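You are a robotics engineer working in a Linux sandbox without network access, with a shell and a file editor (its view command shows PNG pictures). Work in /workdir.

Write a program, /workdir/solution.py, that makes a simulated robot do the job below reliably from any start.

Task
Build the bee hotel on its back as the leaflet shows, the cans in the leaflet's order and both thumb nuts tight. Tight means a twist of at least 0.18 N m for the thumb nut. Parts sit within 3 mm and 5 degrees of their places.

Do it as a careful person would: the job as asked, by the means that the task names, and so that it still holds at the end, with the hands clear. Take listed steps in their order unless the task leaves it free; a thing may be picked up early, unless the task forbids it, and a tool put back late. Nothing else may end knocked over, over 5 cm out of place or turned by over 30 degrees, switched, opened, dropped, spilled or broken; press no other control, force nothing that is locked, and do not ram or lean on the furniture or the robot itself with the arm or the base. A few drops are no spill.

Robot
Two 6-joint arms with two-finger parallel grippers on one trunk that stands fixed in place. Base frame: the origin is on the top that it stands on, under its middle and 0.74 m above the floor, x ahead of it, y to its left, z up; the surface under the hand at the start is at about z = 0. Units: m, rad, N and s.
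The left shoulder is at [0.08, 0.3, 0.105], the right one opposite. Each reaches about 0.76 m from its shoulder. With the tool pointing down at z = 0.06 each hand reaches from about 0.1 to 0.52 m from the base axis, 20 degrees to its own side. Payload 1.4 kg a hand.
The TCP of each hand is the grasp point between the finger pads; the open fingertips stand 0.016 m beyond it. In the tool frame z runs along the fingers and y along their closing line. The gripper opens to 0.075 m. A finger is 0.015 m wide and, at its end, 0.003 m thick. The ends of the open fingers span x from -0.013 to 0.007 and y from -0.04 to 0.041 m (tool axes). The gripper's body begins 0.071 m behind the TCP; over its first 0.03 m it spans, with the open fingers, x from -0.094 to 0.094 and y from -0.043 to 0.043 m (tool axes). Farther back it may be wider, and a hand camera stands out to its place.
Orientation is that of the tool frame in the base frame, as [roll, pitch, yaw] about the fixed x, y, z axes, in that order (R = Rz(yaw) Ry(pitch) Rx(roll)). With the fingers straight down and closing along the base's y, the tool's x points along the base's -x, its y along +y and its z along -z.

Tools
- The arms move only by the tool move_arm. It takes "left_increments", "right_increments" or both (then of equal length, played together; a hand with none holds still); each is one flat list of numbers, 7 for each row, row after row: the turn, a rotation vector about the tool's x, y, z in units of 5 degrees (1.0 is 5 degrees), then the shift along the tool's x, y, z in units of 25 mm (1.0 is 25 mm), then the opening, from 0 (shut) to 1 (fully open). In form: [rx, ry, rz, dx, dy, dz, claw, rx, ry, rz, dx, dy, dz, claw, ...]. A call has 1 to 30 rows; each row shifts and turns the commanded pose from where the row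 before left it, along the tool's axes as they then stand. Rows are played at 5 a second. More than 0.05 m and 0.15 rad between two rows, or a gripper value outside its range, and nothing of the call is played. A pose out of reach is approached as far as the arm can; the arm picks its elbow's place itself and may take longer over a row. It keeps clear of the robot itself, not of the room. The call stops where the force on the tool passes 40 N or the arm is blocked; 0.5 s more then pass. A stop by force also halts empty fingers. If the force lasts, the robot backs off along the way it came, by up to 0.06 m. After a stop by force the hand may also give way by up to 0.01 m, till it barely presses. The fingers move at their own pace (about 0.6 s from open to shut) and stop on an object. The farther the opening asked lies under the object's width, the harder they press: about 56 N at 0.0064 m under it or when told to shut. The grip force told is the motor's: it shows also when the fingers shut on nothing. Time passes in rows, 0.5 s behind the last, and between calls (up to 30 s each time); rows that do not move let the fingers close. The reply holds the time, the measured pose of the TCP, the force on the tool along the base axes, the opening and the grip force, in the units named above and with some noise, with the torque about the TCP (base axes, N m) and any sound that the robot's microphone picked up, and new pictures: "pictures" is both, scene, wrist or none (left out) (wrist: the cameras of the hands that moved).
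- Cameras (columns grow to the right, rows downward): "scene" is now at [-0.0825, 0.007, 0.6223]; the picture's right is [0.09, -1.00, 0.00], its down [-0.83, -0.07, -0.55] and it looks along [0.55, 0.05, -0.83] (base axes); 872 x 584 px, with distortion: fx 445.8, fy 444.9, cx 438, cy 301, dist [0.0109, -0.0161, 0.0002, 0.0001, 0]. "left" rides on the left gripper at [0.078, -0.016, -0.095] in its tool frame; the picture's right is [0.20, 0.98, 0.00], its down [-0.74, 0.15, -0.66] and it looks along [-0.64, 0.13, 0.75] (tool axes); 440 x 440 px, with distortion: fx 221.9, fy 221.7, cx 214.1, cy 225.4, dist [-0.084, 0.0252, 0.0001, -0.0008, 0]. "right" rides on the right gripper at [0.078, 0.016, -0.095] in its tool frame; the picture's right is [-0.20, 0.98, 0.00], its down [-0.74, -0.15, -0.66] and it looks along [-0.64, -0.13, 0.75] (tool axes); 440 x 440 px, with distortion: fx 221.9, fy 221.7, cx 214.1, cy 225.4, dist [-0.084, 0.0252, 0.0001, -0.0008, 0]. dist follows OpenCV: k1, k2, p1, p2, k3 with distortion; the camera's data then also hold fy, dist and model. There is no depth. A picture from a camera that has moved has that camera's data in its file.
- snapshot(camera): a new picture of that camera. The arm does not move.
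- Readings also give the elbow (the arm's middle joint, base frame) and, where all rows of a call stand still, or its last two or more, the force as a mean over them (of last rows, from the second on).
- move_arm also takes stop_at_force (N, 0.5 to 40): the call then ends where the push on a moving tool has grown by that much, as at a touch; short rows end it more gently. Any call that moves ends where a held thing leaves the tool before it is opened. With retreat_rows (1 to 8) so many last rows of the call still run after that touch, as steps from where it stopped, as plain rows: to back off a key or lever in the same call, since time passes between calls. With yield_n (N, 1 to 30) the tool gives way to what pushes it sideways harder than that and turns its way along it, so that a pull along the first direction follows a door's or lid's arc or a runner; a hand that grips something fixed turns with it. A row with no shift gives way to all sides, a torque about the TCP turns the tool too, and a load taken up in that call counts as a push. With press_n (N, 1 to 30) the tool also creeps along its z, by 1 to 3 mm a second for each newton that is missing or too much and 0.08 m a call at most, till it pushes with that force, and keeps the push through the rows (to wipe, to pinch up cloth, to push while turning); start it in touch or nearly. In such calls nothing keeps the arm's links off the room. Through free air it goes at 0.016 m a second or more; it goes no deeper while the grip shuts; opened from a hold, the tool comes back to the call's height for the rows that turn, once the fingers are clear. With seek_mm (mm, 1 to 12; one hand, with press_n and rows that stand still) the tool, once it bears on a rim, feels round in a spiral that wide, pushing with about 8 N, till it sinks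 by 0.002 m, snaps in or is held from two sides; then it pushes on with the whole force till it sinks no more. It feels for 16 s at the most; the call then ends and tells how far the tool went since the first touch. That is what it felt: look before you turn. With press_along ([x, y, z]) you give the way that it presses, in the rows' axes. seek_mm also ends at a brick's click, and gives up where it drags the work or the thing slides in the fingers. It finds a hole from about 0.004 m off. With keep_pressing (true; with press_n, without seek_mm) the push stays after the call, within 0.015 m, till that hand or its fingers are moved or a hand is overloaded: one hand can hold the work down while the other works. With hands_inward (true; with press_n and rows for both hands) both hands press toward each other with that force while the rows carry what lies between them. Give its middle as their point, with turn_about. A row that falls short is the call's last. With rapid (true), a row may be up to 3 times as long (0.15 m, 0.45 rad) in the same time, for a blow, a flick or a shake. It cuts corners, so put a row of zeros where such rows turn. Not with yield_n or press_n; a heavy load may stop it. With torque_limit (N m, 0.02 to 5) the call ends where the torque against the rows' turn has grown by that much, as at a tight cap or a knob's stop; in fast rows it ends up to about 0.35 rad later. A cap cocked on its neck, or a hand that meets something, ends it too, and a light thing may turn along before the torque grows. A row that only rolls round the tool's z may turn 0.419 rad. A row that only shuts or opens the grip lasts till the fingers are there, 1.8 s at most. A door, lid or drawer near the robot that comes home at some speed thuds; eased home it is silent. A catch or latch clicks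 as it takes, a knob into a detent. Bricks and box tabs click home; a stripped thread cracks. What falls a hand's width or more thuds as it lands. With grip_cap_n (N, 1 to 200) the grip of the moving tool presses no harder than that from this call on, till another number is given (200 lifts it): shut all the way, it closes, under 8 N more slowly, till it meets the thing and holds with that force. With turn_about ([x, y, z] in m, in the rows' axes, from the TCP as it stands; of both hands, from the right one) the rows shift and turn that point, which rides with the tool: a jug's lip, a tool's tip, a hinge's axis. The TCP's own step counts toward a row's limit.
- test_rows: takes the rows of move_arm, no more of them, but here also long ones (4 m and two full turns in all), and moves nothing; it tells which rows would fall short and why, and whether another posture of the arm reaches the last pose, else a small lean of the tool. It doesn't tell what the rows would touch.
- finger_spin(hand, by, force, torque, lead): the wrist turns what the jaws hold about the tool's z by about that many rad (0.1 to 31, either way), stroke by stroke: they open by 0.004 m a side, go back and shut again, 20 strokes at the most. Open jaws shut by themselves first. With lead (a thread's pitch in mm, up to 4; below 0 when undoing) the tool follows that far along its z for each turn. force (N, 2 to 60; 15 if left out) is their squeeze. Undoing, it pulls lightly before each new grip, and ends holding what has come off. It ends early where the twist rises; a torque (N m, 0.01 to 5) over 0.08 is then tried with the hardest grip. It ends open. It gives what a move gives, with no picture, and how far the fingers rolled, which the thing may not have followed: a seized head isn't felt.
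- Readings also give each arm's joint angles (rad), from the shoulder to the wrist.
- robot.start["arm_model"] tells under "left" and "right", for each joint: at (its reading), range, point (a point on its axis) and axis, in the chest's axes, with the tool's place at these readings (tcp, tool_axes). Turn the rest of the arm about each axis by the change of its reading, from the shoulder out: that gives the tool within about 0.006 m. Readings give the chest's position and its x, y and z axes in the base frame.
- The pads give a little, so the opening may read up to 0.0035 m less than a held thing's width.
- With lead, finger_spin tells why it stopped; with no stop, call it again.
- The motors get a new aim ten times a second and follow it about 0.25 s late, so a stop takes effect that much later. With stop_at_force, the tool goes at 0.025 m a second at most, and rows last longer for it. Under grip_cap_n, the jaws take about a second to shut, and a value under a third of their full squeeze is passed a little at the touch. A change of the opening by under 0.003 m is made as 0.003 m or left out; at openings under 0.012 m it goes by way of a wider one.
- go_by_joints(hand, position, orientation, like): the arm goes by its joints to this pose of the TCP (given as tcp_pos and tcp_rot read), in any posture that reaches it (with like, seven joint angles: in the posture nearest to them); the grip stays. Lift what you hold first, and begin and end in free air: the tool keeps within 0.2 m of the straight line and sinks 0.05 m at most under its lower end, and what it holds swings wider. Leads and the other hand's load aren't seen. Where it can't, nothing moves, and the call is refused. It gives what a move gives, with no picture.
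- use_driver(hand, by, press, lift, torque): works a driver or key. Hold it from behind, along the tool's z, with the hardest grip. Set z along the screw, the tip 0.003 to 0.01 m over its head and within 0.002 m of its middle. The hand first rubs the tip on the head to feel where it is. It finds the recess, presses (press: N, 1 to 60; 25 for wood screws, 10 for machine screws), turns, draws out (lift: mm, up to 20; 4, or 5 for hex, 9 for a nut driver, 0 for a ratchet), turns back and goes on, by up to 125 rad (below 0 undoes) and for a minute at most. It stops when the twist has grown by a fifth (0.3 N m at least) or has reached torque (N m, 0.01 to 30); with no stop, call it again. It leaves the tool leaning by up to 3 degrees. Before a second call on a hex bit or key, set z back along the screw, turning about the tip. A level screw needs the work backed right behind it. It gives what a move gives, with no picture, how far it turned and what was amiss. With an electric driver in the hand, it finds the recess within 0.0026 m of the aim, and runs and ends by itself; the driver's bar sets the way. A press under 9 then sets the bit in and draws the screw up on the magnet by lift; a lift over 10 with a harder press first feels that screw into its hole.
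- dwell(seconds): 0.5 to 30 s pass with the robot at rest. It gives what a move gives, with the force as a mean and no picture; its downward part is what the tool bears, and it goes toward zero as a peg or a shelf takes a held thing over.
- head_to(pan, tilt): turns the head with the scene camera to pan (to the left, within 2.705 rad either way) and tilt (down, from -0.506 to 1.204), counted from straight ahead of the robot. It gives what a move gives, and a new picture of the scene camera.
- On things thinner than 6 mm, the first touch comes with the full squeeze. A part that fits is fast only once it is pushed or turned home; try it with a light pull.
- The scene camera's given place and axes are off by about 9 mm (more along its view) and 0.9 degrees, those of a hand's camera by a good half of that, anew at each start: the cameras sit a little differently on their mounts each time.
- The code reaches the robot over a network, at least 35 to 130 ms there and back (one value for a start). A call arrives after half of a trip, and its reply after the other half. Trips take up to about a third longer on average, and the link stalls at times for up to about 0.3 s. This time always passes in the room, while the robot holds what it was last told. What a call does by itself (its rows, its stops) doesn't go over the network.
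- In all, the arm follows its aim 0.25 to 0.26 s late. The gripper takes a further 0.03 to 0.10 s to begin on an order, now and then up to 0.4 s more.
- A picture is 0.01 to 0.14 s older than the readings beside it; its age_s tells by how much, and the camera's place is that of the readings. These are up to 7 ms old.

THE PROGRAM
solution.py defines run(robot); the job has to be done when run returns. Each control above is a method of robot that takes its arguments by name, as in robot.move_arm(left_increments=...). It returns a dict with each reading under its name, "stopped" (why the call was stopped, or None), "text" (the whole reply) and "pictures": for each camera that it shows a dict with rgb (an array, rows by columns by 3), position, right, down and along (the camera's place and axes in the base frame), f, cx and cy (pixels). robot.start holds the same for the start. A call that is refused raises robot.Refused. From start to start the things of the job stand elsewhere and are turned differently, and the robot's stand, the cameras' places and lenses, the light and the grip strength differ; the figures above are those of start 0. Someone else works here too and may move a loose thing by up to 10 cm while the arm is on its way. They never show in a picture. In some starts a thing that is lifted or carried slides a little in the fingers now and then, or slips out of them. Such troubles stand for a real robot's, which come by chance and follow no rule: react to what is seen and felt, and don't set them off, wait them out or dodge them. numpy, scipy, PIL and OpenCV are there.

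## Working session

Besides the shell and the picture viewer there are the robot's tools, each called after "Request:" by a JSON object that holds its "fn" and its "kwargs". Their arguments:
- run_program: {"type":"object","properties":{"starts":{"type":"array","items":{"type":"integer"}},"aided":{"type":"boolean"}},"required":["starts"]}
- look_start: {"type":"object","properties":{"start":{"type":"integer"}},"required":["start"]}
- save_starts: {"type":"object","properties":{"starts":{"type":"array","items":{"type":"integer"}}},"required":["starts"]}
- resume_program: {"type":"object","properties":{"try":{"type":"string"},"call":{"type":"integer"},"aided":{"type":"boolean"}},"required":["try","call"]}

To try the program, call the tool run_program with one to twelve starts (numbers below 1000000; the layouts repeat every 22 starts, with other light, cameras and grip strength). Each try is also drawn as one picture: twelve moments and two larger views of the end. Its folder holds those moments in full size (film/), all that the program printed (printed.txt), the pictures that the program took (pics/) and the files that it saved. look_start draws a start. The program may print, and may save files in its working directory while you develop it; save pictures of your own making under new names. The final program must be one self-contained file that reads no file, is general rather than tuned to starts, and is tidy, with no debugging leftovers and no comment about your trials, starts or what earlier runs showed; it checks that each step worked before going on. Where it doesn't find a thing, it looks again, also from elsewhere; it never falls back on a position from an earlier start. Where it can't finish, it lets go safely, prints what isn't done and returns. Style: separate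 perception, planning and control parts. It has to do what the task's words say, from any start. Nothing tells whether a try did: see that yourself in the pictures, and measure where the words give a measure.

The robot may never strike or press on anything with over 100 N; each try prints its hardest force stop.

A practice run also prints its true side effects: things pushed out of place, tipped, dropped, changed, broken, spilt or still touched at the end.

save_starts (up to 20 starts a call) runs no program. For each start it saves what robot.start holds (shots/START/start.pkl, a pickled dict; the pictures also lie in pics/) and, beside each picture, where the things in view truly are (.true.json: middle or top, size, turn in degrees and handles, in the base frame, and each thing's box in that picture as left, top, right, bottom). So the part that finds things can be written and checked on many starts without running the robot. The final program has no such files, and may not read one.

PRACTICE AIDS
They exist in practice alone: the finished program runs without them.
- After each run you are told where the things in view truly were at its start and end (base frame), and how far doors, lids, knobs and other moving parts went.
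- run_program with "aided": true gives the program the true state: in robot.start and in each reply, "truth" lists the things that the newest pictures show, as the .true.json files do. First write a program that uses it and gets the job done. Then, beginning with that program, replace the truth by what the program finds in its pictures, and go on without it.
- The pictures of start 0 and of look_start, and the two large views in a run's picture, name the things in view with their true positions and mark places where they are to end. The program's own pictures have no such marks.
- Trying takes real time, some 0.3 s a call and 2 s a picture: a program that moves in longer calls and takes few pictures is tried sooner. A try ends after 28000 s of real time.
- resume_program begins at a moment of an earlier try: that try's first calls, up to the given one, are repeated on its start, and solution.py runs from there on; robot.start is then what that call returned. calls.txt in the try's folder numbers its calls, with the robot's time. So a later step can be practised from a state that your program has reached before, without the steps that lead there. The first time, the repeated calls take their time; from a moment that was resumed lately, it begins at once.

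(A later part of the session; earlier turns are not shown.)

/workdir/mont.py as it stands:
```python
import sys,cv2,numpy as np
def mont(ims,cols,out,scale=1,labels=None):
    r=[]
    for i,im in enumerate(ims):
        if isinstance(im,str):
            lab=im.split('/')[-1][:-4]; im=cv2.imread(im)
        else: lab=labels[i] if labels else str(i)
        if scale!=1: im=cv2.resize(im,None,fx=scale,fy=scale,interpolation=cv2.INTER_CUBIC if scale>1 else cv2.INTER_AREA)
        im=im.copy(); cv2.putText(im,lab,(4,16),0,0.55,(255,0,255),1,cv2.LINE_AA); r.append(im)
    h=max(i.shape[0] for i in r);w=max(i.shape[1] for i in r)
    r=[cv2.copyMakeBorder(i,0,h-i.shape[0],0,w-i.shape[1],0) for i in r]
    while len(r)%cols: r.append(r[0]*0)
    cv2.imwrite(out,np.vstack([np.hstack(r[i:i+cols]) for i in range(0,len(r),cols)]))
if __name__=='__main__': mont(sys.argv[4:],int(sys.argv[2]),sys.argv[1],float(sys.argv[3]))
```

```bash
cd /workdir; cat src/i_control.py; cat src/k_job.py
```

```text
# ======================================================================================
# Control: moving the soft arms to where they are truly wanted
# ======================================================================================

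class Link:
    """Passes calls to the robot, and their replies to the world."""

    def __init__(self, robot, world):
        self.robot, self.world = robot, world

    def call(self, name, **arguments):
        reply = getattr(self.robot, name)(**arguments)
        note("call", name, arguments, reply)  #dev
        return reply, self.world.take(reply)

    def picture(self, camera):
        view = self.call("snapshot", camera=camera)[1][camera]
        if not self.world.is_at_rest(view):
            self.call("dwell", seconds=1.0)
            view = self.call("snapshot", camera=camera)[1][camera]
        return view

    def turn_head(self, pan, tilt):
        self.call("head_to", pan=pan, tilt=tilt)
        return self.picture("scene")


class Arm:
    """One arm. Its joints stick within a band round their command, so each command leads by that band."""

    FRICTION = np.array([0.31, 0.32, 0.66, 0.38, 0.44, 0.31]) * DEG
    RUBBING = np.array([0, 0.06, 0, 0, 0, 0]) * DEG                 # more friction per N m
    GIVE = np.array([0.2, 0.17, 0.23, 0.21, 0.24, 0.13]) * DEG      # steps this small need only part of the lead
    DROOP = np.array([0, 0.07, 0.14, 0.04, 0, 0]) * DEG
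    SOFTNESS = np.array([0, 0.5, 0.5, 2, 2, 0]) * DEG               # per N m of a load

    def __init__(self, link, hand, start):
        self.link, self.hand, self.tool = link, hand, link.world.tools[hand]
        self.command, self.opening = read_pose(start, hand), FULL_OPENING
        self.bias, self.touching = np.zeros(6), False

    def commands_for(self, path):
        """The joint commands that bring the arm through true joint postures, and the readings to expect."""
        tool, readings = self.tool, path - self.tool.error(path)
        steps, lag = np.diff(np.vstack([tool.reading, readings]), axis=0), tool.lag
        for reading, step in zip(readings, steps):
            lag = np.clip(lag - 2 * step, -tool.BACKLASH, tool.BACKLASH)
            reading += tool.lag - lag
        steps = np.diff(np.vstack([tool.reading, readings]), axis=0)
        lead = (self.FRICTION + self.RUBBING * np.abs(tool.torques(path))) * np.tanh(steps / self.GIVE)
        commands = readings + lead + self.bias - self.DROOP - self.SOFTNESS * tool.torques(path, 0.0)
        return np.clip(commands, tool.linkage.low + 0.003, tool.linkage.high - 0.003), readings

    def learn(self, wanted):
        """Shifts later commands by some of what the last one fell short."""
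        short = wanted - self.tool.reading
        gain = np.interp(np.abs(short), (0.3 * DEG, 0.8 * DEG), (0.08, 0.5))
        self.bias = np.clip(0.95 * self.bias + gain * short, -0.7 * DEG, 0.7 * DEG)

    def send(self, poses, **options):
        """Plays rows through commanded poses of the tool; gives the last reply."""
        rows = []
        for pose in poses:
            parts = math.ceil(max(1e-9, *np.linalg.norm(twist_between(self.command, pose).reshape(2, 3), axis=1) / (0.14, 45)))
            for left in range(parts, 0, -1):
                step = twist_between(self.command, pose) / left
                rows.append([*(step[:3] / (5 * DEG)), *(step[3:] / 25), self.opening / FULL_OPENING])
                self.command = twisted(self.command, step)
        for first in range(0, len(rows), 30):
            flat = [float(value) for row in rows[first:first + 30] for value in row]
            reply = self.link.call("move_arm", **{f"{self.hand}_increments": flat}, **options)[0]
            if reply["stopped"] or any("out of reach" in key for key in reply):
                self.command = read_pose(reply, self.hand)
                break
        return reply

    def follow(self, path):
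        """Goes through true joint postures, one a row."""
        commands, readings = self.commands_for(np.array(path))
        start = self.tool.reading  #dev
        reply = self.send(self.tool.linkage.forward(commands))
        note("follow", self, readings[-1] - start, readings[-1] - self.tool.reading)  #dev
        return reply

    def travel(self, postures):
        """Moves the joints from posture to posture, easing in and out of each."""
        path, here = [], self.tool.joints()
        for posture in postures:
            length = np.abs((posture - here) * (420, 350, 300, 220, 220, 200)).max()
            if length > 0.01:
                shares = np.linspace(0, 1, 2 + int(length / 32 + math.sqrt(length / 30)))[1:]
                path += [here + (posture - here) * (0.5 * share + 0.5 * share ** 2 * (3 - 2 * share)) for share in shares]
            here = posture
        return self.follow(path or [here])

    def line(self, goal, step=8.0):
        """Moves the tool along a straight line to a true pose."""
        here = self.tool.pose()
        twist = twist_between(here, goal)
        count = math.ceil(max(np.linalg.norm(twist[3:]) / step, np.linalg.norm(twist[:3]) / 0.08, 1e-9))
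        poses = np.array([twisted(here, twist * (index + 1) / count) for index in range(count)])
        return self.follow(self.tool.joints_for(poses)[0])

    def nudge(self, goal, free=True):
        """A short step to a true pose. It goes by the joints, which is the most exact way."""
        (command,), (reading,) = self.commands_for(self.tool.joints_for(goal[None])[0])
        pose = self.tool.linkage.forward(command)
        start = self.tool.reading  #dev
        try:
            reply = self.link.call("go_by_joints", hand=self.hand, position=(pose[:3, 3] / 1000).tolist(),
                                   orientation=Rotation.from_matrix(pose[:3, :3]).as_euler("xyz").tolist(),
                                   like=np.insert(command, 2, 0).tolist())[0]
            self.command = read_pose(reply, self.hand) if reply["stopped"] else pose
        except self.link.robot.Refused as refusal:
            note("refused", str(refusal))  #dev
            reply = self.send([pose])
        short = self.tool.pose()[2, 3] - goal[2, 3]
        self.touching = reply[f"{self.hand}_contact_force"][2] + 9.81 * self.tool.load() > 4 and short > 0.8
        if free and not self.touching and not reply["stopped"]:
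            self.learn(reading)
        note("follow", self, reading - start, reading - self.tool.reading)  #dev
        return reply

    def miss(self, goal, points):
        """How far the worst of some points of the tool lies sideways from where it should be, and how far above."""
        offsets = apply(self.tool.pose(), points) - apply(goal, points)
        return np.linalg.norm(offsets[:, :2], axis=1).max(), offsets[:, 2].mean()

    def settle(self, goal, points, tolerance, tries=4):
        """Nudges until the points lie within tolerance sideways or the tool touches; gives whether that came about."""
        for _ in range(tries):
            self.nudge(goal)
            sideways, upward = self.miss(goal, points)
            note("settle", self, sideways, upward)  #dev
            if self.touching or (sideways < tolerance and abs(upward) < 1.2 + tolerance):
                return True
        return False

    def set_fingers(self, opening, **options):
        self.opening = opening
        return self.send([self.command] * 2, **options)


# ======================================================================================
# The job
# ======================================================================================

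class Job:
    def __init__(self, robot):
        self.hands = Hands(robot)
        self.world, self.link, self.planner = self.hands.world, self.hands.link, self.hands.planner
        self.first_views = self.world.take(robot.start)
        self.colours, self.steps, self.move = None, [], None

    def study(self, view, merit):
        """Refines the known things from a view, and adds the ones that it shows for the first time."""
        world = self.world
        if view.camera != "scene":
            world.see_fingers(view)
        world.see_all(view)
        world.discover(view, merit)
        if world.one(LEAFLET) and not self.colours and view.camera == "scene":
            self.colours = world.can_order(view)

    def look_round(self):
        """Goes over the table with the hands' cameras for as long as something is missing."""
        for reach, headings in ((370, (0, 30, 60)), (250, (-40, 10, 55, 95)), (150, (-70, 0, 70))):
            for hand, side in zip(HANDS, (1, -1)):
                for heading in np.array(headings) * side * DEG:
                    point = self.world.tools[hand].linkage.base + (reach * math.cos(heading), reach * math.sin(heading), 40)
                    if self.world.missing() and self.hands.visit(hand, point):
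                        self.study(self.link.picture(hand), 0.05)
                        self.study(self.link.picture("scene"), 0.0)

    def look_over(self):
        """Studies the table with the head camera, the arms out of its way."""
        for hand in HANDS:
            self.hands.park(hand)
        for pan, merit in ((0.45, 0.1), (-0.45, 0.1), (0.15, 0.0)):
            self.study(self.link.turn_head(pan, 1.0), merit)

    def survey(self):
        """Finds the things, reads the leaflet, and learns from the frame how the cameras and joints are off."""
        world = self.world
        for hand in HANDS:
            world.see_fingers(self.first_views[hand])
        world.discover(self.first_views["scene"], 0.15)
        self.look_over()
        if not world.one(FRAME):
            self.look_round()
        for hand, roll in itertools.product(HANDS[::-1], (0.0, -0.9, 0.9)):
            if world.one(FRAME) and self.hands.visit(hand, apply(world.one(FRAME).pose(), (-20, 0, 40)), roll):
                self.study(self.link.picture(hand), 0.05)
        self.look_round()
        note("survey", self.colours, [kind.name for kind in world.missing()])  #dev

    def lay_out_steps(self):
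        """The leaflet's steps: each kind of part with its seats."""
        frame, block, roof = (self.world.one(kind) for kind in (FRAME, BLOCK, ROOF))
        if not (frame and block and roof and self.colours):
            raise Stuck("the frame, the cane block, the roof or the leaflet's order of the cans is not to be seen")

        def in_frame(x, y, floor=FLOOR, rim=WALL):
            return Seat(frame, level_pose(x, y, floor), rim - floor)

        self.steps = [
            (DIVIDER, [in_frame(x, 0) for x in SLOTS]),
            (BLOCK, [in_frame(*BLOCK_SPOT)]),
            (CANE, [Seat(block, level_pose(*hole, BLOCK.height - BLOCK_HOLE_DEPTH), BLOCK_HOLE_DEPTH) for hole in BLOCK_HOLES]),
            *((CANS[colour], [in_frame(*spot)]) for colour, spot in zip(self.colours, CAN_SPOTS)),
            (CORK, [in_frame(*hole, POCKET, SHELF) for hole in CORK_HOLES]),
            (LOG, [in_frame(*LOG_HOLE, POCKET, SHELF)]),
            (ROOF, [in_frame(STUDS[0][0], 0, WALL, STUD_TOP)]),
            (NUT, [Seat(roof, level_pose(0, y, ROOF_THICKNESS + THREAD), THREAD_MOUTH) for _, y in STUDS])]

    def loose(self, kind):
        return [part for part in self.world.all_of(kind) if not part.fitted]

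    def trace(self):
        """Looks from several sides at the places where parts have gone."""
        for part in list(self.world.lost):
            searches = []
            for hand, roll in itertools.product(HANDS, (-0.9, 0.9)):
                if self.hands.visit(hand, (*part.pose()[:2, 3], 70), roll):
                    view = self.link.picture(hand)
                    self.world.see_all(view)
                    searches.append(self.world.search_in(view, ahead=2))
            for hand in HANDS:
                self.hands.park(hand)
            searches.append(self.world.search_in(self.link.picture("scene"), ahead=2))
            self.world.trace([search for search in searches if search], part)

    def confirm(self, part):
        """Looks closely at a part that has been found again, and drops the find unless the close views bear it out."""
        seen = [self.hands.look(hand, [part])[0] for hand, roll in itertools.product(HANDS, (-0.9, 0.9))
                if self.hands.visit(hand, part.top(), roll)]
        note("confirm", part.kind.name, seen, part.pose())  #dev
        if seen.count(True) <= seen.count(False):
            self.world.mirages.append((part.kind, part.pose()[:3, 3]))
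            self.world.lose(part)

    def search(self):
        """Looks for what is missing: from afar, where it has gone, and all over the table."""
        self.world.mirages.clear()
        for way in (self.look_over, self.trace, self.look_round):
            lost = {part: part.pose() for part in self.world.lost}
            if self.world.missing():
                way()
            for part, pose in lost.items():
                if part in self.world.things:
                    self.confirm(part)
                if part in self.world.lost:
                    part.local = pose

    def fetch(self, kind, seats):
        """Picks up a part for one of the seats."""
        note("checkpoint", self)  #dev
        self.move = None
        self.hands.glance()
        if self.world.lost or not self.loose(kind):
            self.search()
        if self.world.lost or not self.loose(kind):
            raise Setback(f"a {(self.world.lost[0].kind.upright if self.world.lost else kind).name} is not to be found")
        parts = [part for part in self.loose(kind) if part.kind.righted][:1] or self.loose(kind)
        self.move = move = self.planner.next_move(parts, seats)
        note("plan", move.part.kind.name, move.hand, move.cost, "direct" if move.seat.owner else "relay")  #dev
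        self.hands.pick(move.hand, move.part, move.grip)
        if move.part.kind.righted and move.seat.owner:
            self.world.count_as_righted(move.part)
            move.seat = self.planner.stop_for(move.hand, move.seat)

    def bring(self, kind, seats):
        """Takes a part to its seat, or to a stop on the table if it needs another grip for that."""
        if not self.hands.holder():
            self.fetch(kind, seats)
        move, seat = self.move, self.move.seat
        failures = sum(failed is move for failed in self.planner.failed)
        if failures > 1 or self.planner.turn_at(Room(self.world), move.hand, seat)[1] == np.inf:
            seat = self.planner.stop_for(move.hand, seat if seat.owner else seats[0])
        (Threading if kind.twist and seat.owner else Placing)(self.hands, move.hand, seat).run()

    def recover(self):
        """Gets the hands clear after a setback."""
        for hand in HANDS:
            if self.world.tools[hand].pose()[2, 3] < 125:
                self.hands.rise(hand, 35)

    def persist(self, attempt, is_done, patience):
        """Repeats an attempt till its work is done, and bears with so many setbacks."""
        for _ in range(4 * patience):
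            if is_done():
                return
            try:
                attempt()
            except Setback as setback:
                note("SETBACK", str(setback))  #dev
                patience -= 1
                if not patience:
                    raise Stuck(str(setback)) from None
                print(f"Trying again: {setback}.")
                self.planner.failed += [self.move] if self.move else []
                self.recover()
        raise Stuck("the work does not get on")

    def build(self):
        for kind, seats in self.steps:
            self.persist(lambda: self.bring(kind, [seat for seat in seats if not seat.part]),
                         lambda: all(seat.part for seat in seats), 7 + len(seats))
        self.move = None
        for seat in self.steps[-1][1]:
            note("checkpoint", self)  #dev
            strokes = itertools.chain((180 * DEG, 90 * DEG, 90 * DEG), itertools.repeat(60 * DEG))
            self.persist(lambda: Screwing(self.hands, seat, next(strokes)).run(), lambda: seat.tight, 8)

    def withdraw(self):
        """Puts down what a hand still holds, and parks both arms."""
        hand = self.hands.holder()
        for _ in range(3):
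            try:
                self.recover()
                if self.hands.holder():
                    Placing(self.hands, hand, self.planner.stop_for(hand, self.move.seat)).run()
                for hand in HANDS:
                    self.hands.park(hand)
                return
            except (Setback, Stuck) as trouble:
                print(f"While withdrawing: {trouble}.")

    def left_to_do(self):
        if not self.steps:
            return ["everything"]
        unplaced = [(kind, sum(not seat.part for seat in seats)) for kind, seats in self.steps]
        loose_nuts = sum(not seat.tight for seat in self.steps[-1][1])
        return ([f"{count} x {kind.name} to place" for kind, count in unplaced if count]
                + [f"{loose_nuts} x thumb nut to tighten"] * bool(loose_nuts))


def run(robot):
    job = Job(robot)
    try:
        job.survey()
        job.lay_out_steps()
        job.build()
    except (Stuck, Setback, robot.Refused) as trouble:
        print(f"Stopping: {trouble}.")
    job.withdraw()
    left = job.left_to_do()
    print(f"Not done: {', '.join(left)}." if left else "The bee hotel is built, and both thumb nuts are tight.")
```

```bash
cd /workdir; cat src/j_skills.py
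```

```text
# ======================================================================================
# Control: looking, picking, placing and screwing
# ======================================================================================

class Hands:
    """The skills from which the job is put together."""

    def __init__(self, robot):
        self.world = World(robot.start)
        note("world", self.world)  #dev
        self.link = Link(robot, self.world)
        self.planner = Planner(self.world)
        self.arms = {hand: Arm(self.link, hand, robot.start) for hand in HANDS}
        self.dice = np.random.default_rng(0)

    def holder(self):
        return next((hand for hand in HANDS if self.world.tools[hand].held), None)

    def check(self, hand, reply):
        """Raises a setback if the held part has gone, or the hand has met something."""
        tool = self.world.tools[hand]
        if (part := tool.held) and tool.opening < 0.7 * tool.gap - 1:
            self.world.lose(part)
            raise Setback(f"the {part.kind.name} has slipped out")
        if reply["stopped"]:
            raise Setback(f"the {hand} hand was stopped: {reply['stopped']}")

    def go(self, hand, goal):
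        arm, start = self.arms[hand], self.world.tools[hand].joints()
        self.check(hand, arm.travel(self.planner.route(Room(self.world), hand, goal)))
        if np.abs(arm.tool.joints() - goal).max() > 0.15:
            self.check(hand, arm.travel(self.planner.route(Room(self.world), hand, start)))
            raise Setback(f"the {hand} arm does not get there that way")

    def park(self, hand):
        goal = self.planner.parked(hand)
        if np.abs(goal - self.world.tools[hand].joints()).max() > 0.1:
            self.go(hand, goal)

    def rise(self, hand, height):
        """Lifts the hand straight up, leaning it only where the arm is too short."""
        arm, pivot = self.arms[hand], self.planner.lowest_point(hand)
        start = arm.tool.pose()
        steps = np.linspace(0, height, 2 + int(height / 10))[1:]
        path = [self.planner.reachable(hand, shifted(start, step * UP), pivot) for step in steps]
        arm.touching = False
        return arm.follow([joints for joints in path if joints is not None] or [arm.tool.joints()])

    def approach(self, hand, pose, opening=None):
        self.park(other_hand(hand))
        goal = self.planner.reachable(hand, pose, self.planner.lowest_point(hand))
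        if goal is None:
            raise Setback(f"the {hand} hand cannot get there")
        if opening is not None and abs(opening - self.arms[hand].opening) > 1:
            self.arms[hand].set_fingers(opening)
        self.go(hand, goal)

    def visit(self, hand, point, roll=0.0):
        """Brings a hand's camera over a place; gives whether that hand has got there."""
        goal = self.planner.viewpoint(Room(self.world), hand, np.asarray(point, float), roll)
        if goal is None:
            return False
        try:
            self.park(other_hand(hand))
            self.go(hand, goal)
        except Setback as setback:
            print(f"Leaving out a view: {setback}.")
            return False
        return True

    def look(self, camera, things):
        """Takes a picture. Gives, for each of the things, whether it is where it is believed."""
        seen = self.world.see_all(self.link.picture(camera), things)
        return [seen[thing] for thing in things]

    def glance(self):
        """Checks the table with the head camera, and finds what has been moved."""
        view = self.link.picture("scene")
        for thing, seen in self.world.see_all(view).items():
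            if seen is False and thing.kind is not LEAFLET:
                self.world.find_again(view, thing, 130)

    def look_for(self, hand, thing):
        """Searches round the place where a thing has been, with the hand's camera and then with the head's."""
        if not any(self.world.find_again(self.link.picture(camera), thing, 130) for camera in (hand, "scene")):
            self.park(hand)
            if not self.world.find_again(self.link.picture("scene"), thing, 200) and thing.kind.width:
                self.world.lose(thing)
        raise Setback(f"the {thing.kind.name} has moved")

    def straddle(self, hand, part, grip):
        """Brings the open fingers down on both sides of a part."""
        arm, kind = self.arms[hand], part.kind
        tips, opening = pads_on(kind), approach_opening(kind)

        def above(height):
            pose = part.pose() @ grip
            return shifted(pose, height * unit(UP - pose[2, 1] * pose[:3, 1]))

        def look():
            seen = self.look(hand, part.lineage())
            note("pick", kind.name, hand, seen, part.pose(), "pitch", (math.pi - lean_of(grip)) / DEG)  #dev
            if not any(seen):
                self.look_for(hand, part.lineage()[0])

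        self.approach(hand, above(kind.depth + 25), opening)
        look()
        if self.planner.costs(Room(self.world), hand, above(2.5)[None], opening - 2, 8)[0] == np.inf:
            raise Setback(f"there is no room round the {kind.name}")
        arm.settle(above(kind.depth + 6), tips, 0.15 * (opening - kind.width))
        look()
        self.check(hand, arm.line(above(4)))
        arm.settle(above(0), tips, 1.2, 3)
        if arm.miss(above(0), tips)[1] > 0.35 * kind.depth:
            raise Setback(f"the fingers do not get down beside the {kind.name}")

    def pinch(self, hand, kind, force=FULL_GRIP):
        arm = self.arms[hand]
        arm.set_fingers(0, grip_cap_n=force)
        note("width", arm.tool.opening)  #dev
        if not -4 < arm.tool.opening - kind.width < 2:
            arm.set_fingers(approach_opening(kind))
            raise Setback(f"the fingers have missed the {kind.name}")

    def pick(self, hand, part, grip):
        self.straddle(hand, part, grip)
        self.pinch(hand, part.kind)
        sunk, lineage = part.sunk(), part.lineage()
        self.world.grasp(hand, part)
        self.check(hand, self.rise(hand, sunk + 14))
        seen = self.look(hand, lineage)
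        note("held", seen, inverse(part.local))  #dev


class Placing:
    """Brings the part that a hand holds into a seat."""

    def __init__(self, hands, hand, seat):
        self.hands, self.world, self.hand, self.seat = hands, hands.world, hand, seat
        self.arm = hands.arms[hand]
        self.part, room = self.arm.tool.held, Room(self.world)
        self.kind = self.part.kind
        self.twist = hands.planner.turn_at(room, hand, seat)[0]
        self.clear = max(room.headroom(self.kind, seat.pose(), 6), seat.depth)
        self.anchors = seat.owner.lineage() if seat.owner else []
        self.offset = np.eye(4)

    def above(self, height, yaw=0.0):
        """The tool's pose that holds the part so high over its seat."""
        return self.seat.pose() @ self.offset @ level_pose(0, 0, height, yaw) @ self.twist @ inverse(self.part.local)

    def heights(self):
        """Of the corners of the part's foot, over its seat."""
        return apply(inverse(self.seat.pose()) @ self.part.pose(), self.kind.foot)[:, 2]

    def aim(self, height, tolerance, tries=3):
        return self.arm.settle(self.above(height), apply(self.part.local, self.kind.foot), tolerance, tries)

    def step_to(self, height, yaw=0.0):
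        self.hands.check(self.hand, self.arm.nudge(self.above(height, yaw), free=False))

    def look(self):
        self.world.belief.loosen(self.part.span, 0.004 * self.part.leeway())
        *seen, _ = self.hands.look(self.hand, [*self.anchors, self.part])
        if False in seen and True not in seen:
            self.hands.rise(self.hand, max(5, self.clear + 15 - self.heights().min()))
            self.hands.look_for(self.hand, self.anchors[0])

    def arrive(self):
        note("place", self.kind.name, self.seat.pose(), "clear", self.clear)  #dev
        self.hands.approach(self.hand, self.above(self.clear + 16))
        self.look()
        if self.hands.planner.turn_at(Room(self.world), self.hand, self.seat)[1] == np.inf:
            raise Setback(f"the {self.kind.name} does not go in with this grip")
        self.aim(self.clear + 10, 1.5, 4)
        if self.clear > self.seat.depth + 4 and not self.arm.touching:
            self.look()
            self.hands.check(self.hand, self.arm.line(self.above(self.seat.depth + 10)))

    def line_up(self):
        """Holds the part just over the rim."""
        for _ in range(2):
            self.look()
            if self.aim(self.seat.depth + 3.5, 0.3 + 0.35 * self.kind.lead_in):
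                break

    def lower(self):
        """Goes down in steps for as long as the part slides in; gives whether it has got home."""
        rim = aim = self.seat.depth
        for step in (4.5, 5.5, 10, 11, 11, 11, 5, 5):
            height = self.heights().max()
            inside = height < rim - 4
            if not rim or height < 3.5 or height - aim > (10 if inside else 6.5) or (self.arm.touching and not inside):
                break
            aim = max(aim - step, min(0, aim - 3))
            self.step_to(aim)
            if self.kind.period and step < 5:
                self.look()
            note("  enter", self.arm.miss(self.above(0), apply(self.part.local, self.kind.foot))[0], self.heights().max() - aim)  #dev
        return self.heights().max() < 6

    def back_out(self):
        """Lifts the part off whatever stopped it, and learns from the height at which that was."""
        heights, rim = self.heights(), self.seat.depth
        note("  blocked", heights.min() - rim, heights.max() - rim)  #dev
        if self.seat.owner and self.arm.touching and 1 < heights.min() - rim < 9:
            self.world.touch(self.part, self.seat.owner, self.kind.foot[heights.argmin()], self.seat.local[2, 3] + rim)
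        self.hands.check(self.hand, self.hands.rise(self.hand, max(4, rim + 8 - self.heights().min())))
        self.world.belief.loosen(self.part.span, 0.1 * self.part.leeway())
        self.hands.look("scene", [self.part])

    def insert(self):
        for attempt in range(10):
            scatter = self.hands.dice.normal(size=3) * self.kind.lead_in * min(0.2 * attempt, 0.8)
            self.offset = level_pose(*scatter[:2], 0, scatter[2] / 100)
            self.line_up()
            if self.lower():
                return
            self.back_out()
        raise Setback(f"the {self.kind.name} does not go in")

    def set_down(self):
        """Goes on down till the seat bears the part."""
        for push in (2, 4.5, 7):
            if not self.arm.touching:
                self.step_to(-push)
        note("  down", self.heights().min(), self.heights().max())  #dev

    def let_go(self):
        self.arm.nudge(shifted(self.arm.tool.pose(), 0.3 * UP), free=False)
        self.arm.set_fingers(release_opening(self.arm.tool.gap))
        self.world.release(self.hand, self.seat.owner)
        if not self.seat.owner:
            self.world.settle(self.part)
        self.hands.check(self.hand, self.hands.rise(self.hand, self.kind.depth + 18))

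    def sits_right(self):
        seen = self.hands.look(self.hand, [*self.anchors, self.part])
        note("placed", seen, twist_between(self.seat.pose() @ self.twist, self.part.pose()) / np.r_[DEG, DEG, DEG, 1, 1, 1])  #dev
        offsets = apply(self.part.pose(), self.kind.foot) - apply(self.seat.pose() @ self.twist, self.kind.foot)
        return seen[-1] is not False and np.abs(offsets).max() < 5.0

    def verify(self):
        """Looks at the part in its seat; if that leaves a doubt, again from two other sides."""
        for roll in (None, 0.9, -0.9):
            if roll:
                self.world.belief.loosen(self.part.span, self.part.leeway())
                self.hands.visit(self.hand, self.part.top(), roll)
            if self.sits_right() or not self.seat.owner:
                break
        else:
            raise Setback(f"the {self.kind.name} does not sit right")
        if self.seat.owner:
            self.world.settle(self.part, self.seat.local @ self.twist)
            self.seat.part, self.part.fitted = self.part, True

    def run(self):
        self.arrive()
        self.insert()
        self.set_down()
        self.let_go()
        self.verify()


class Threading(Placing):
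    """Sets a nut on its stud and turns it till the thread has caught."""

    def lower(self):
        for aim in (0, -2.5, -4.5):
            if not self.arm.touching:
                self.step_to(aim)
        height, twist = self.heights().max(), self.kind.twist
        note("  nut on", height, self.arm.miss(self.above(0), apply(self.part.local, self.kind.foot))[0])  #dev
        if not -3 < height < THREAD_MOUTH + 1.5:
            return False
        turning = np.array([self.above(height - 3, -twist * share) for share in np.linspace(0.2, 1, 5)])
        self.hands.check(self.hand, self.arm.follow(self.arm.tool.joints_for(turning)[0]))
        height = self.heights().max()
        self.step_to(height + 6.5, -twist)
        note("  nut pull", height, self.heights().max() - height)  #dev
        if self.heights().max() > height + 2.5:
            return False
        self.twist = level_pose(0, 0, 0, -twist) @ self.twist
        return True

    def set_down(self):
        self.step_to(self.heights().max() - 1)


class Screwing:
    """Runs a nut that has caught its thread down the stud, stroke by stroke, and tightens it."""

    LIGHT_GRIP = 11         # N; the fingers slip before they can overtighten
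    AIMED_TORQUE = 0.45     # N m as read, well beyond what the wrist's friction and the reading's scatter add
    LEAST_TORQUE = 0.33     # N m as read, enough where the hardest grip slips

    def __init__(self, hands, seat, widest):
        self.hands, self.world, self.seat, self.nut = hands, hands.world, seat, seat.part
        self.hand, self.grip, self.first, self.last = hands.planner.sweep(self.nut, widest)
        self.arm, self.heading = hands.arms[self.hand], self.first
        note("nut sweep", self.hand, (math.pi - lean_of(self.grip)) / DEG, (self.first - self.last) / DEG)  #dev

    def pose(self, heading):
        return level_pose(*self.nut.pose()[:3, 3], heading) @ self.grip

    def height(self):
        """Of the nut over the roof."""
        return self.nut.local[2, 3] - ROOF_THICKNESS

    def look(self):
        return self.hands.look(self.hand, self.nut.lineage())

    def swing(self, heading):
        """Turns the hand about the stud; gives the twist that the wrist feels then."""
        headings = np.linspace(self.heading, heading, 2 + int(abs(heading - self.heading) / 0.13))[1:]
        reply = self.arm.follow(self.arm.tool.joints_for(np.array([self.pose(each) for each in headings]))[0])
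        self.hands.check(self.hand, reply)
        self.heading, fingers = heading, self.arm.tool.pose()[:3, 2]
        return np.dot(reply[f"{self.hand}_torque"], fingers) / fingers[2]

    def take_hold(self, force):
        """Goes back to where a stroke begins, and grips the nut there."""
        if self.heading != self.first:
            self.arm.set_fingers(approach_opening(NUT) - 2)
            self.look()
            self.swing(self.first)
            if not any(self.look()):
                raise Setback("the thumb nut is not where it was")
            self.arm.settle(self.pose(self.first), pads_on(NUT), 1.0, 2)
        self.hands.pinch(self.hand, NUT, force)

    def run_down(self):
        turns = max((THREAD + 0.6) / THREAD_PITCH - self.seat.turns, (self.height() - 1.5) / THREAD_PITCH)
        stroke = (self.first - self.last) / (2 * math.pi)
        for _ in range(math.ceil(turns / stroke)):
            self.take_hold(self.LIGHT_GRIP)
            torque = self.swing(self.last)
            self.seat.turns += stroke
            self.world.sink(self.nut, min(THREAD_PITCH * stroke, max(self.height(), 0)))
            note("  nut stroke", self.height(), torque)  #dev

    def tighten(self):
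        """Turns on in small steps with the hardest grip; gives whether the twist has risen far enough."""
        torques = [0.0]
        for _ in range(math.ceil(3 * math.pi / (self.first - self.last))):
            self.take_hold(FULL_GRIP)
            while self.heading > self.last:
                torques.append(self.swing(max(self.last, self.heading - (2.5 if torques[-1] > 0.17 else 8) * DEG)))
                note("  nut torque", torques[-1])  #dev
                if torques[-1] > self.AIMED_TORQUE or sum(torque > self.LEAST_TORQUE for torque in torques) > 7:
                    return True
        return False

    def run(self):
        hands = self.hands
        try:
            hands.straddle(self.hand, self.nut, inverse(self.nut.pose()) @ self.pose(self.first))
            self.run_down()
            tight = self.tighten()
        finally:
            self.arm.set_fingers(approach_opening(NUT) - 2, grip_cap_n=FULL_GRIP)
        hands.check(self.hand, hands.rise(self.hand, 30))
        self.world.belief.loosen(self.nut.span, spread(0.01, (0.01, 0.01, 1.5)))
        self.look()
        note("nut done", tight, self.height())  #dev
        if not tight or self.height() > 3.0:
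            raise Setback("the thumb nut is not tight on the roof")
        self.seat.tight = True
```

```bash
cd /workdir; cat devrun.py; cat tmp/droptest.py; cat tmp/offtr.py; cat tmp/dbg.py; cat lg.py; cat offplan.py; cat ed.py
```

```text
"""Development harness: runs src/ with logging."""
import glob,os,sys,time,pickle,traceback
import numpy as np, cv2
cv2.setNumThreads(1)
np.set_printoptions(precision=2,suppress=True,linewidth=220)
G={}
class Log:
    def __init__(s): s.f=None; s.calls=0; s.clock=0; s.t0=time.time(); s.view=None; s.im=None; s.n=0; s.world=None; s.tag=''; s.record=[]
    def w(s,*a):
        if s.f is None: s.f=open('log.txt','a')
        print('%4d %6.1f'%(s.calls,s.clock),*a,file=s.f,flush=True)
    def canvas(s,view):
        if view is not s.view:
            s.flush(); s.view=view; s.n+=1; s.name='ov/%03d_%s%s.jpg'%(s.calls,s.tag,view.camera); s.s=2 if view.camera!='scene' else 1.5
            s.im=cv2.resize((255*(view.rgb[:,:,::-1]/255.)**.75).astype(np.uint8),None,fx=s.s,fy=s.s,interpolation=cv2.INTER_CUBIC)
            if os.path.exists(s.name): s.im=cv2.imread(s.name)
        return s.im
    def flush(s):
        if s.im is not None: os.makedirs('ov',exist_ok=True); cv2.imwrite(s.name,s.im,[1,88]); s.im=None; s.view=None
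    def dots(s,view,shape,pose,col,bl=()):
        im=s.canvas(view); o=G['Outline'](view,shape,pose,list(bl))
        for p in view.project(G['apply'](pose,o.points)): cv2.circle(im,tuple(np.round(((p+.5)*s.s-.5)*16).astype(int).tolist()),12,col,-1,cv2.LINE_AA,4)
L=Log()
def tw(t): return '[%s | %s]'%(' '.join('%.2f'%x for x in np.degrees(t[:3])),' '.join('%.1f'%x for x in t[3:]))
def ps(P): return '(%.1f %.1f %.1f y%.1f l%.1f)'%(*P[:3,3],np.degrees(G['yaw_of'](P)),np.degrees(G['lean_of'](P)))
def note(what,*a):
    if isinstance(what,G['Thing']):
        view,fit,exp=a[:3]
        if fit is None: return L.w('   see',what.kind.name,None,*a[3:])
        L.w('   see',view.camera,what.kind.name,'%.2f s%.0f n%d'%(fit.score,fit.surprise,fit.count),tw(G['twist_between'](exp,fit.pose)),*a[3:])
        L.dots(view,what.kind.shape,fit.pose,(0,255,0) if fit.score>=.85*what.kind.least[1] else (0,0,255),L.world.blockers(view.camera,[what]))
    elif what=='fingers':
        view,fit=a; L.w('   fingers',view.camera,fit and '%.2f s%.0f'%(fit.score,fit.surprise))
        if fit: L.dots(view,G['finger_shape'](view.camera,L.world.tools[view.camera].opening),fit.pose,(255,255,0))
    elif what=='sightings':
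        if a[2]: L.w('   sightings',a[0].camera,a[1].name,' '.join('%.2f/%.2f@%d,%d'%(x.colour,x.fit.score,*x.pose[:2,3]) for x in sorted(a[2],key=lambda x:-x.merit)[:3]))
    elif what=='trace':
        L.w('  trace',len(a[0]),*['%s %.2f/%.2f %s'%(x.kind.name.split()[-1],x.colour,x.fit.score,ps(x.pose)) for x in a[1][:3]])
        os.makedirs('tr',exist_ok=True); save((L.world,[(s.view.camera,{'rgb':s.view.rgb,**{k:v for k,v in s.view.__dict__.items() if k in('size','focal','centre','lens','read_pose','table_tint')}},s.to_camera,s.blockers) for s in a[0]]),'tr/%d.pkl'%L.calls)
        for i,s in enumerate(a[0] if a[1] else []):
            L.tag='t%d'%i; L.dots(s.view,a[1][0].kind.shape,s.to_camera@a[1][0].pose,(255,0,255),s.blockers); L.flush()
        L.tag=''
    elif what=='adopt':
        L.w('  adopt',a[1].kind.name,ps(a[1].pose()),'merit %.2f'%a[2].merit); L.dots(a[0],a[1].kind.shape,a[2].fit.pose,(255,0,255))
    elif what=='call':
        name,args,r=a; L.calls+=1; L.clock=r.get('clock',L.clock); L.flush()
        L.record.append((name,args,{k:v for k,v in r.items() if k not in('pictures','text')}))
        if name not in('snapshot',):
            h=args.get('hand') or ('left' if 'left_increments' in args else 'right' if 'right_increments' in args else None)
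            short={k:(len(v)//7 if 'increments' in k else v) for k,v in args.items()}
            odd={k:v for k,v in r.items() if not any(x in k for x in('tcp_','contact_force','_torque','gripper_','joint angles','elbow','mean force','chest','head pan','joints allow','pictures','text','clock','truth')) and v is not None}
            if odd or name not in('move_arm','go_by_joints') or (len(short)>1 and name=='move_arm'): L.w('  call',name,short,odd,*([r[h+'_contact_force'],r[h+'_torque'],r[h+'_gripper_width']] if h and h+'_torque' in r else []))
        L.last=r
    elif what=='follow':
        arm=a[0]; L.w('     mv',arm.hand[0],'d',np.degrees(a[1]),'err',np.degrees(a[2]),'bias',np.degrees(arm.bias),'F',L.last.get(arm.hand+'_contact_force'))
    elif what=='settle': L.w('    settle %.2f %.2f'%a[1:])
    elif what=='order': L.w('  order',a[1])
    elif what=='world': L.world=a[0]
    elif what=='checkpoint': checkpoint(*a)
    else: L.w(what,*[ps(x) if isinstance(x,np.ndarray) and x.shape==(4,4) else ('%.2f'%x if isinstance(x,float) else np.array(x) if isinstance(x,tuple) else x) for x in a])
def kinds(m): return {k.name:k for k in [*m.ON_THE_TABLE,m.DIVIDER,m.CANE,*[k for f in getattr(m,"FALLEN",{}).values() for k in f]]}
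def save(obj,name,robot=None):
    m=sys.modules['devsrc']
    class P(pickle.Pickler):
        def persistent_id(s,o):
            if isinstance(o,m.Kind): return o.name
            if robot is not None and o is robot: return 'robot'
            if isinstance(o,m.View): return 'view'
    P(open(name,'wb')).dump(obj)
def restore(name,robot=None):
    m=sys.modules['devsrc']; K=kinds(m)
    class U(pickle.Unpickler):
        def persistent_load(s,i): return robot if i=='robot' else K.get(i)
    return U(open(name,'rb')).load()
def checkpoint(job):
    os.makedirs('cp',exist_ok=True); save(job,'cp/%d.pkl'%L.calls,job.link.robot); L.w('checkpoint')
def resume(robot,run,call):
    job=restore('/workdir/runs/%s/cp/%d.pkl'%(run,call),robot); L.world=job.world; L.calls=call; return job
def load(path=None):
    G['note']=note; G['__name__']='devsrc'
    import types; m=types.ModuleType('devsrc'); sys.modules['devsrc']=m
    src=''.join(open(f).read() for f in sorted(glob.glob('/workdir/src/*.py')))
    if path: src=open(path).read()
    open('all.py','w').write(src); m.note=note
    exec(compile(src,os.path.abspath('all.py'),'exec'),m.__dict__); G.update(m.__dict__); return m
def finish():
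    L.flush(); pickle.dump(L.record,open('record.pkl','wb')); print('calls',L.calls,'clock',L.clock,'real %.0f'%(time.time()-L.t0),'cpu %.0f'%time.process_time())
def droppy(m,chance,seed=0,most=99):
    "lets go of parts during their carry, to practise the recovery; chance: kind name -> probability"
    rng=np.random.default_rng(seed); arrive,follow=m.Placing.arrive,m.Arm.follow; st={'armed':False,'n':0}
    def arr(s):
        st['armed']=bool(s.seat.owner) and st['n']<most and rng.random()<chance.get(s.kind.name,0)*(0.15 if s.part.has_fallen else 1)
        try: arrive(s)
        finally: st['armed']=False
    def fol(s,path):
        if not(st['armed'] and s.tool.held and len(path)>3): return follow(s,path)
        st['armed']=False; st['n']+=1; k=int(rng.integers(1,min(len(path)-1,14))); poses=s.tool.linkage.forward(s.commands_for(np.array(path[:k+2]))[0]); rows=[]
        for i,pose in enumerate(poses):
            parts=m.math.ceil(max(1e-9,*np.linalg.norm(m.twist_between(s.command,pose).reshape(2,3),axis=1)/(0.14,45)))
            for left in range(parts,0,-1):
                step=m.twist_between(s.command,pose)/left; s.command=m.twisted(s.command,step)
                rows+=[*(step[:3]/(5*m.DEG)),*(step[3:]/25),0 if i<k else min(1,(s.tool.held.kind.width+8)/75)]
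        r=s.link.call('move_arm',**{s.hand+'_increments':[float(x) for x in rows[:210]]})[0]; s.command=m.read_pose(r,s.hand) if r['stopped'] or len(rows)>210 else s.command
        L.w('SETBACK dropped on purpose',s.tool.held.kind.name,ps(s.tool.held.pose())); s.link.call('dwell',seconds=1.0)
        return s.set_fingers(0)
    m.Placing.arrive,m.Arm.follow=arr,fol
import sys; sys.path.insert(0,'/workdir')
import devrun, traceback, numpy as np
def run(robot):
    m=devrun.load(); L=devrun.L; m.print=lambda *a:None
    try:
        job=m.Job(robot); w=job.world; job.survey(); job.lay_out_steps()
        devrun.droppy(m,{**{k.name:0.55 for k in m.FALLEN},'cane':0.12,'cork':0.2,'roof':0.9,'block':0.8},int(robot.start['left_tcp_pos'][0]*1e6+robot.start['right_tcp_pos'][2]*1e7))
        for kind,seats in job.steps:
            try: job.persist(lambda: job.bring(kind,[s for s in seats if not s.part]),lambda: all(s.part for s in seats),6+len(seats))
            except m.Stuck as e:
                L.w('SETBACK stuck',e); print('stuck',L.calls,e); w.lost.clear(); m.ON_THE_TABLE=tuple(k for k in m.ON_THE_TABLE if k is not kind); job.withdraw()
        job.withdraw()
    except Exception: print(traceback.format_exc(-3,False)[-700:])
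    devrun.finish()
import sys,glob,os,time; sys.path.insert(0,'/workdir'); os.chdir('/workdir/tmp')
import devrun,cv2; from devrun import np
from mont import mont
m=devrun.load(); ims=[]
for a in sys.argv[1:]:
    run,call=a.split(':'); w,vs=devrun.restore(f'/workdir/runs/{run}/tr/{call}.pkl'); ss=[]
    for cam,d,tc,bl in vs:
        v=object.__new__(m.View); v.__dict__.update(d); v.camera=cam; v.image=v.rgb.astype(np.float32); v.gradients={}; v.likenesses={}
        ss.append(m.Search(v,m.inverse(tc),bl,2))
    w.mirages.clear(); t=time.time()
    def note(what,*a):
        if what=='trace':
            print(run,call,len(ss),'t%.0f'%(time.time()-t),*['| %s %.2f/%.2f n%d %s'%(x.kind.name.split()[-1],x.colour,x.fit.score,x.fit.count,devrun.ps(x.pose)) for x in a[1][:3]],flush=True)
            s=max(ss,key=lambda s:len(m.Outline(s.view,a[1][0].kind.shape,s.to_camera@a[1][0].pose,s.blockers).points)*(.6 if s.view.camera=='scene' else 1)); x=a[1][0]; P=s.to_camera@x.pose
            from replay import zoom
            ims.append(cv2.resize(zoom(m,s.view,[(x.kind.shape,P,s.blockers,(255,0,255))],s.view.project(m.apply(P,x.kind.shape.corners().mean(0))),100,3),(400,400)))
    m.note=note; w.trace(ss,w.lost[0])
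mont(ims,4,'/workdir/tmp/a.png',1,sys.argv[1:])
exec(open('/workdir/tmp/offtr.py').read().split("    w.mirages")[0])
rel=m.Relief(w.obstacles()); k=w.lost[0].kind; pts=m.skin(k.shape.solids,18); print(devrun.ps(w.lost[0].pose()),len(pts),len(k.shape.spots))
tr=np.array([(x,y,a) for x in range(270,400,8) for y in range(-130,0,8) for a in np.radians(range(-40,60,6))])
P=m.level_poses(tr); P[:,2,3]=26
sc=np.array([s.colour_scores(k.shape,P,70) for s in ss]); i=sc.mean(0).argmax(); print(devrun.ps(P[i]),sc[:,i]); Q,h=rel.rested(P[i:i+1],pts); print(devrun.ps(Q[0]),h)
f,p=m.joint_fit(ss,k.shape,P[i]); print(f.score,devrun.ps(p)); Q,h=rel.rested(p[None],pts); print(devrun.ps(Q[0]),h,[s.colour_scores(k.shape,p[None]) for s in ss])
x,y=w.lost[0].pose()[:2,3]
for p in m.propped_poses(ss,k.shape,rel,(1,.9),(x-200,x+200,y-200,y+200),4): print(devrun.ps(p),np.array([s.colour_scores(k.shape,p[None])[0] for s in ss]),rel.rested(p[None],pts)[1])
"python3 lg.py run [from to [regex]] [-v|-s]: compact log"
import sys,re
run=sys.argv[1]; a=[x for x in sys.argv[2:] if not x.startswith('-')]; lo,hi=(int(a[0]),int(a[1])) if a else (0,1e9); pat=a[2] if len(a)>2 else None
out=[]
for l in open(f'/workdir/runs/{run}/log.txt'):
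    try: n=int(l.split()[0])
    except: continue
    if not lo<=n<=hi: continue
    t=l[12:].strip()
    if '-s' in sys.argv:
        if re.match('plan |trace|confirm|adopt|SETBACK|blocked|down|placed|survey|refused|call|nut',t):
            t=re.sub(r'\s+',' ',t).replace('[ ','[')
            if t.startswith('plan') : out.append('\n%d '%n+t[5:].replace(' direct',''))
            elif t.startswith('adopt') and n<60: pass
            elif t.startswith('blocked'): out.append('B'+'/'.join('%.1f'%float(x) for x in t.split()[1:]))
            elif t.startswith('down'): out.append('D%.1f'%float(t.split()[-1]))
            elif t.startswith('placed'):
                s=re.findall(r'True|False|None',t); v=[float(x) for x in t[t.rindex('[')+1:-1].split()]
                out.append(''.join(x[0] for x in s)+('' if max(map(abs,v))<2.5 else str([round(x,1) for x in v]).replace(',','')))
            elif t.startswith('call'):
                if 'out of reach' in t: out.append('OOR')
                elif "'stopped'" in t: out.append('STOP(%s)'%t[t.index("'stopped'")+11:][:70])
                elif 'sound' in t or 'heard' in t: out.append(t[:160])
            elif t.startswith('refused'): out.append('ref')
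            elif t.startswith('nut stroke'): out.append('%.1f/%02.0f'%(float(t.split()[2]),100*float(t.split()[3])))
            elif t.startswith('nut torque'): out.append('%02.0f'%(100*float(t.split()[2])))
            elif t.startswith('nut sweep'): out.append('\n%d '%n+t[4:])
            else: out.append(t[:200].replace('nut ','') if t.startswith('nut') else t[:200])
    elif '-v' in sys.argv or not re.match('see |mv |sightings|fingers|checkpoint|route',t) or (pat and re.search(pat,t)): out.append('\n%d %s'%(n,re.sub(r'\s+',' ',t)[:170]))
o=' '.join(out)
if '-q' in sys.argv: o='\n'.join(x for x in o.split('\n') if not re.fullmatch(r'\d+ [a-z ]+ [\d\.]+ D-?[0-2]\.\d T+ ?',x))
print(o)
"offline: plan the whole job from the first checkpoint of runs"
import sys,glob,os,time; sys.path.insert(0,'/workdir'); os.chdir('/workdir/tmp')
import devrun; from devrun import np
m=devrun.load()
for run in sys.argv[1:]:
    cps=sorted(glob.glob('/workdir/runs/%s/cp/*.pkl'%run),key=lambda f:int(os.path.basename(f)[:-4]))
    old=devrun.restore(cps[0]); w=old.world; job=object.__new__(m.Job); job.world=w; job.planner=m.Planner(w); job.colours=old.colours
    if w.missing(): print(run,'missing'); continue
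    out=[]; t=time.time(); job.lay_out_steps()
    for kind,seats in job.steps:
        s=kind.name[:5]+':'
        for _ in range(20):
            op=[x for x in seats if not x.part]
            if not op: break
            try: mv=job.planner.next_move([p for p in w.all_of(kind) if not p.fitted],op)
            except m.Setback: 
                s+=' FAIL'; mv=m.Move('x',np.eye(4),99,[p for p in w.all_of(kind) if not p.fitted][0],op[0])
            s+=' %s%.0f/%d%s'%(mv.hand[0],mv.cost,round(180-np.degrees(m.lean_of(mv.grip))),'' if mv.seat.owner else '*')
            mv.part.parent,mv.part.local=mv.seat.owner,mv.seat.local
            if mv.seat.owner: mv.seat.part=mv.part; mv.part.fitted=True
        if kind is not m.CANE: out.append(s)
    for seat in seats:
        h,g,a,b=job.planner.sweep(seat.part,3.15); out.append('%s p%.0f %.0f'%(h[0],180-np.degrees(m.lean_of(g)),np.degrees(a-b)))
    print(run[4:],' | '.join(out),'t%.0f'%(time.time()-t))
def sub(f,a,b,n=1):
    f='/workdir/src/'+f if '/' not in f else f
    s=open(f).read(); assert s.count(a)==n,(f,a[:60],s.count(a)); open(f,'w').write(s.replace(a,b))
def between(f,a,b,new):
    "replace from the start of a up to the start of b (None: the end)"
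    f='/workdir/src/'+f if '/' not in f else f
    s=open(f).read(); assert s.count(a)==1,(f,a,s.count(a)); i=s.index(a); j=len(s) if b is None else s.index(b,i+1); open(f,'w').write(s[:i]+new+s[j:])
```

```bash
cd /workdir; cp -r src bak/src_ctx10a; python3 tmp/offtr.py 033_start3:381 033_start3:782 033_start7:67 033_start7:746 033_start8:178 033_start8:77 033_start9:62 033_start9:658 2>&1 | tail -20; ls runs/03*/tr
```

```text
033_start3 381 5 t6 | side 0.64/0.61 n58 (240.5 -48.9 -1.1 y94.7 l2.0) | side 0.15/0.49 n50 (254.4 -53.9 6.4 y-87.6 l1.7) | side 0.15/0.50 n52 (254.3 -53.1 6.3 y-86.5 l3.9)
033_start3 782 5 t5
Traceback (most recent call last):
  File "/workdir/tmp/offtr.py", line 17, in <module>
    m.note=note; w.trace(ss,w.lost[0])
                 ~~~~~~~^^^^^^^^^^^^^^
  File "/workdir/tmp/all.py", line 1594, in trace
    note("trace", searches, found, part)  #dev
    ~~~~^^^^^^^^^^^^^^^^^^^^^^^^^^^^^^^^
  File "/workdir/tmp/offtr.py", line 14, in note
    s=max(ss,key=lambda s:len(m.Outline(s.view,a[1][0].kind.shape,s.to_camera@a[1][0].pose,s.blockers).points)*(.6 if s.view.camera=='scene' else 1)); x=a[1][0]; P=s.to_camera@x.pose
  File "/workdir/tmp/offtr.py", line 14, in <lambda>
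    s=max(ss,key=lambda s:len(m.Outline(s.view,a[1][0].kind.shape,s.to_camera@a[1][0].pose,s.blockers).points)*(.6 if s.view.camera=='scene' else 1)); x=a[1][0]; P=s.to_camera@x.pose
                                               ~~~~^^^
IndexError: list index out of range
runs/033_start3/tr:
1053.pkl
1141.pkl
1230.pkl
381.pkl
782.pkl
869.pkl
957.pkl

runs/033_start7/tr:
1014.pkl
1108.pkl
1202.pkl
67.pkl
746.pkl
833.pkl
927.pkl

runs/033_start8/tr:
178.pkl
52.pkl
77.pkl
875.pkl

runs/033_start9/tr:
62.pkl
658.pkl
```

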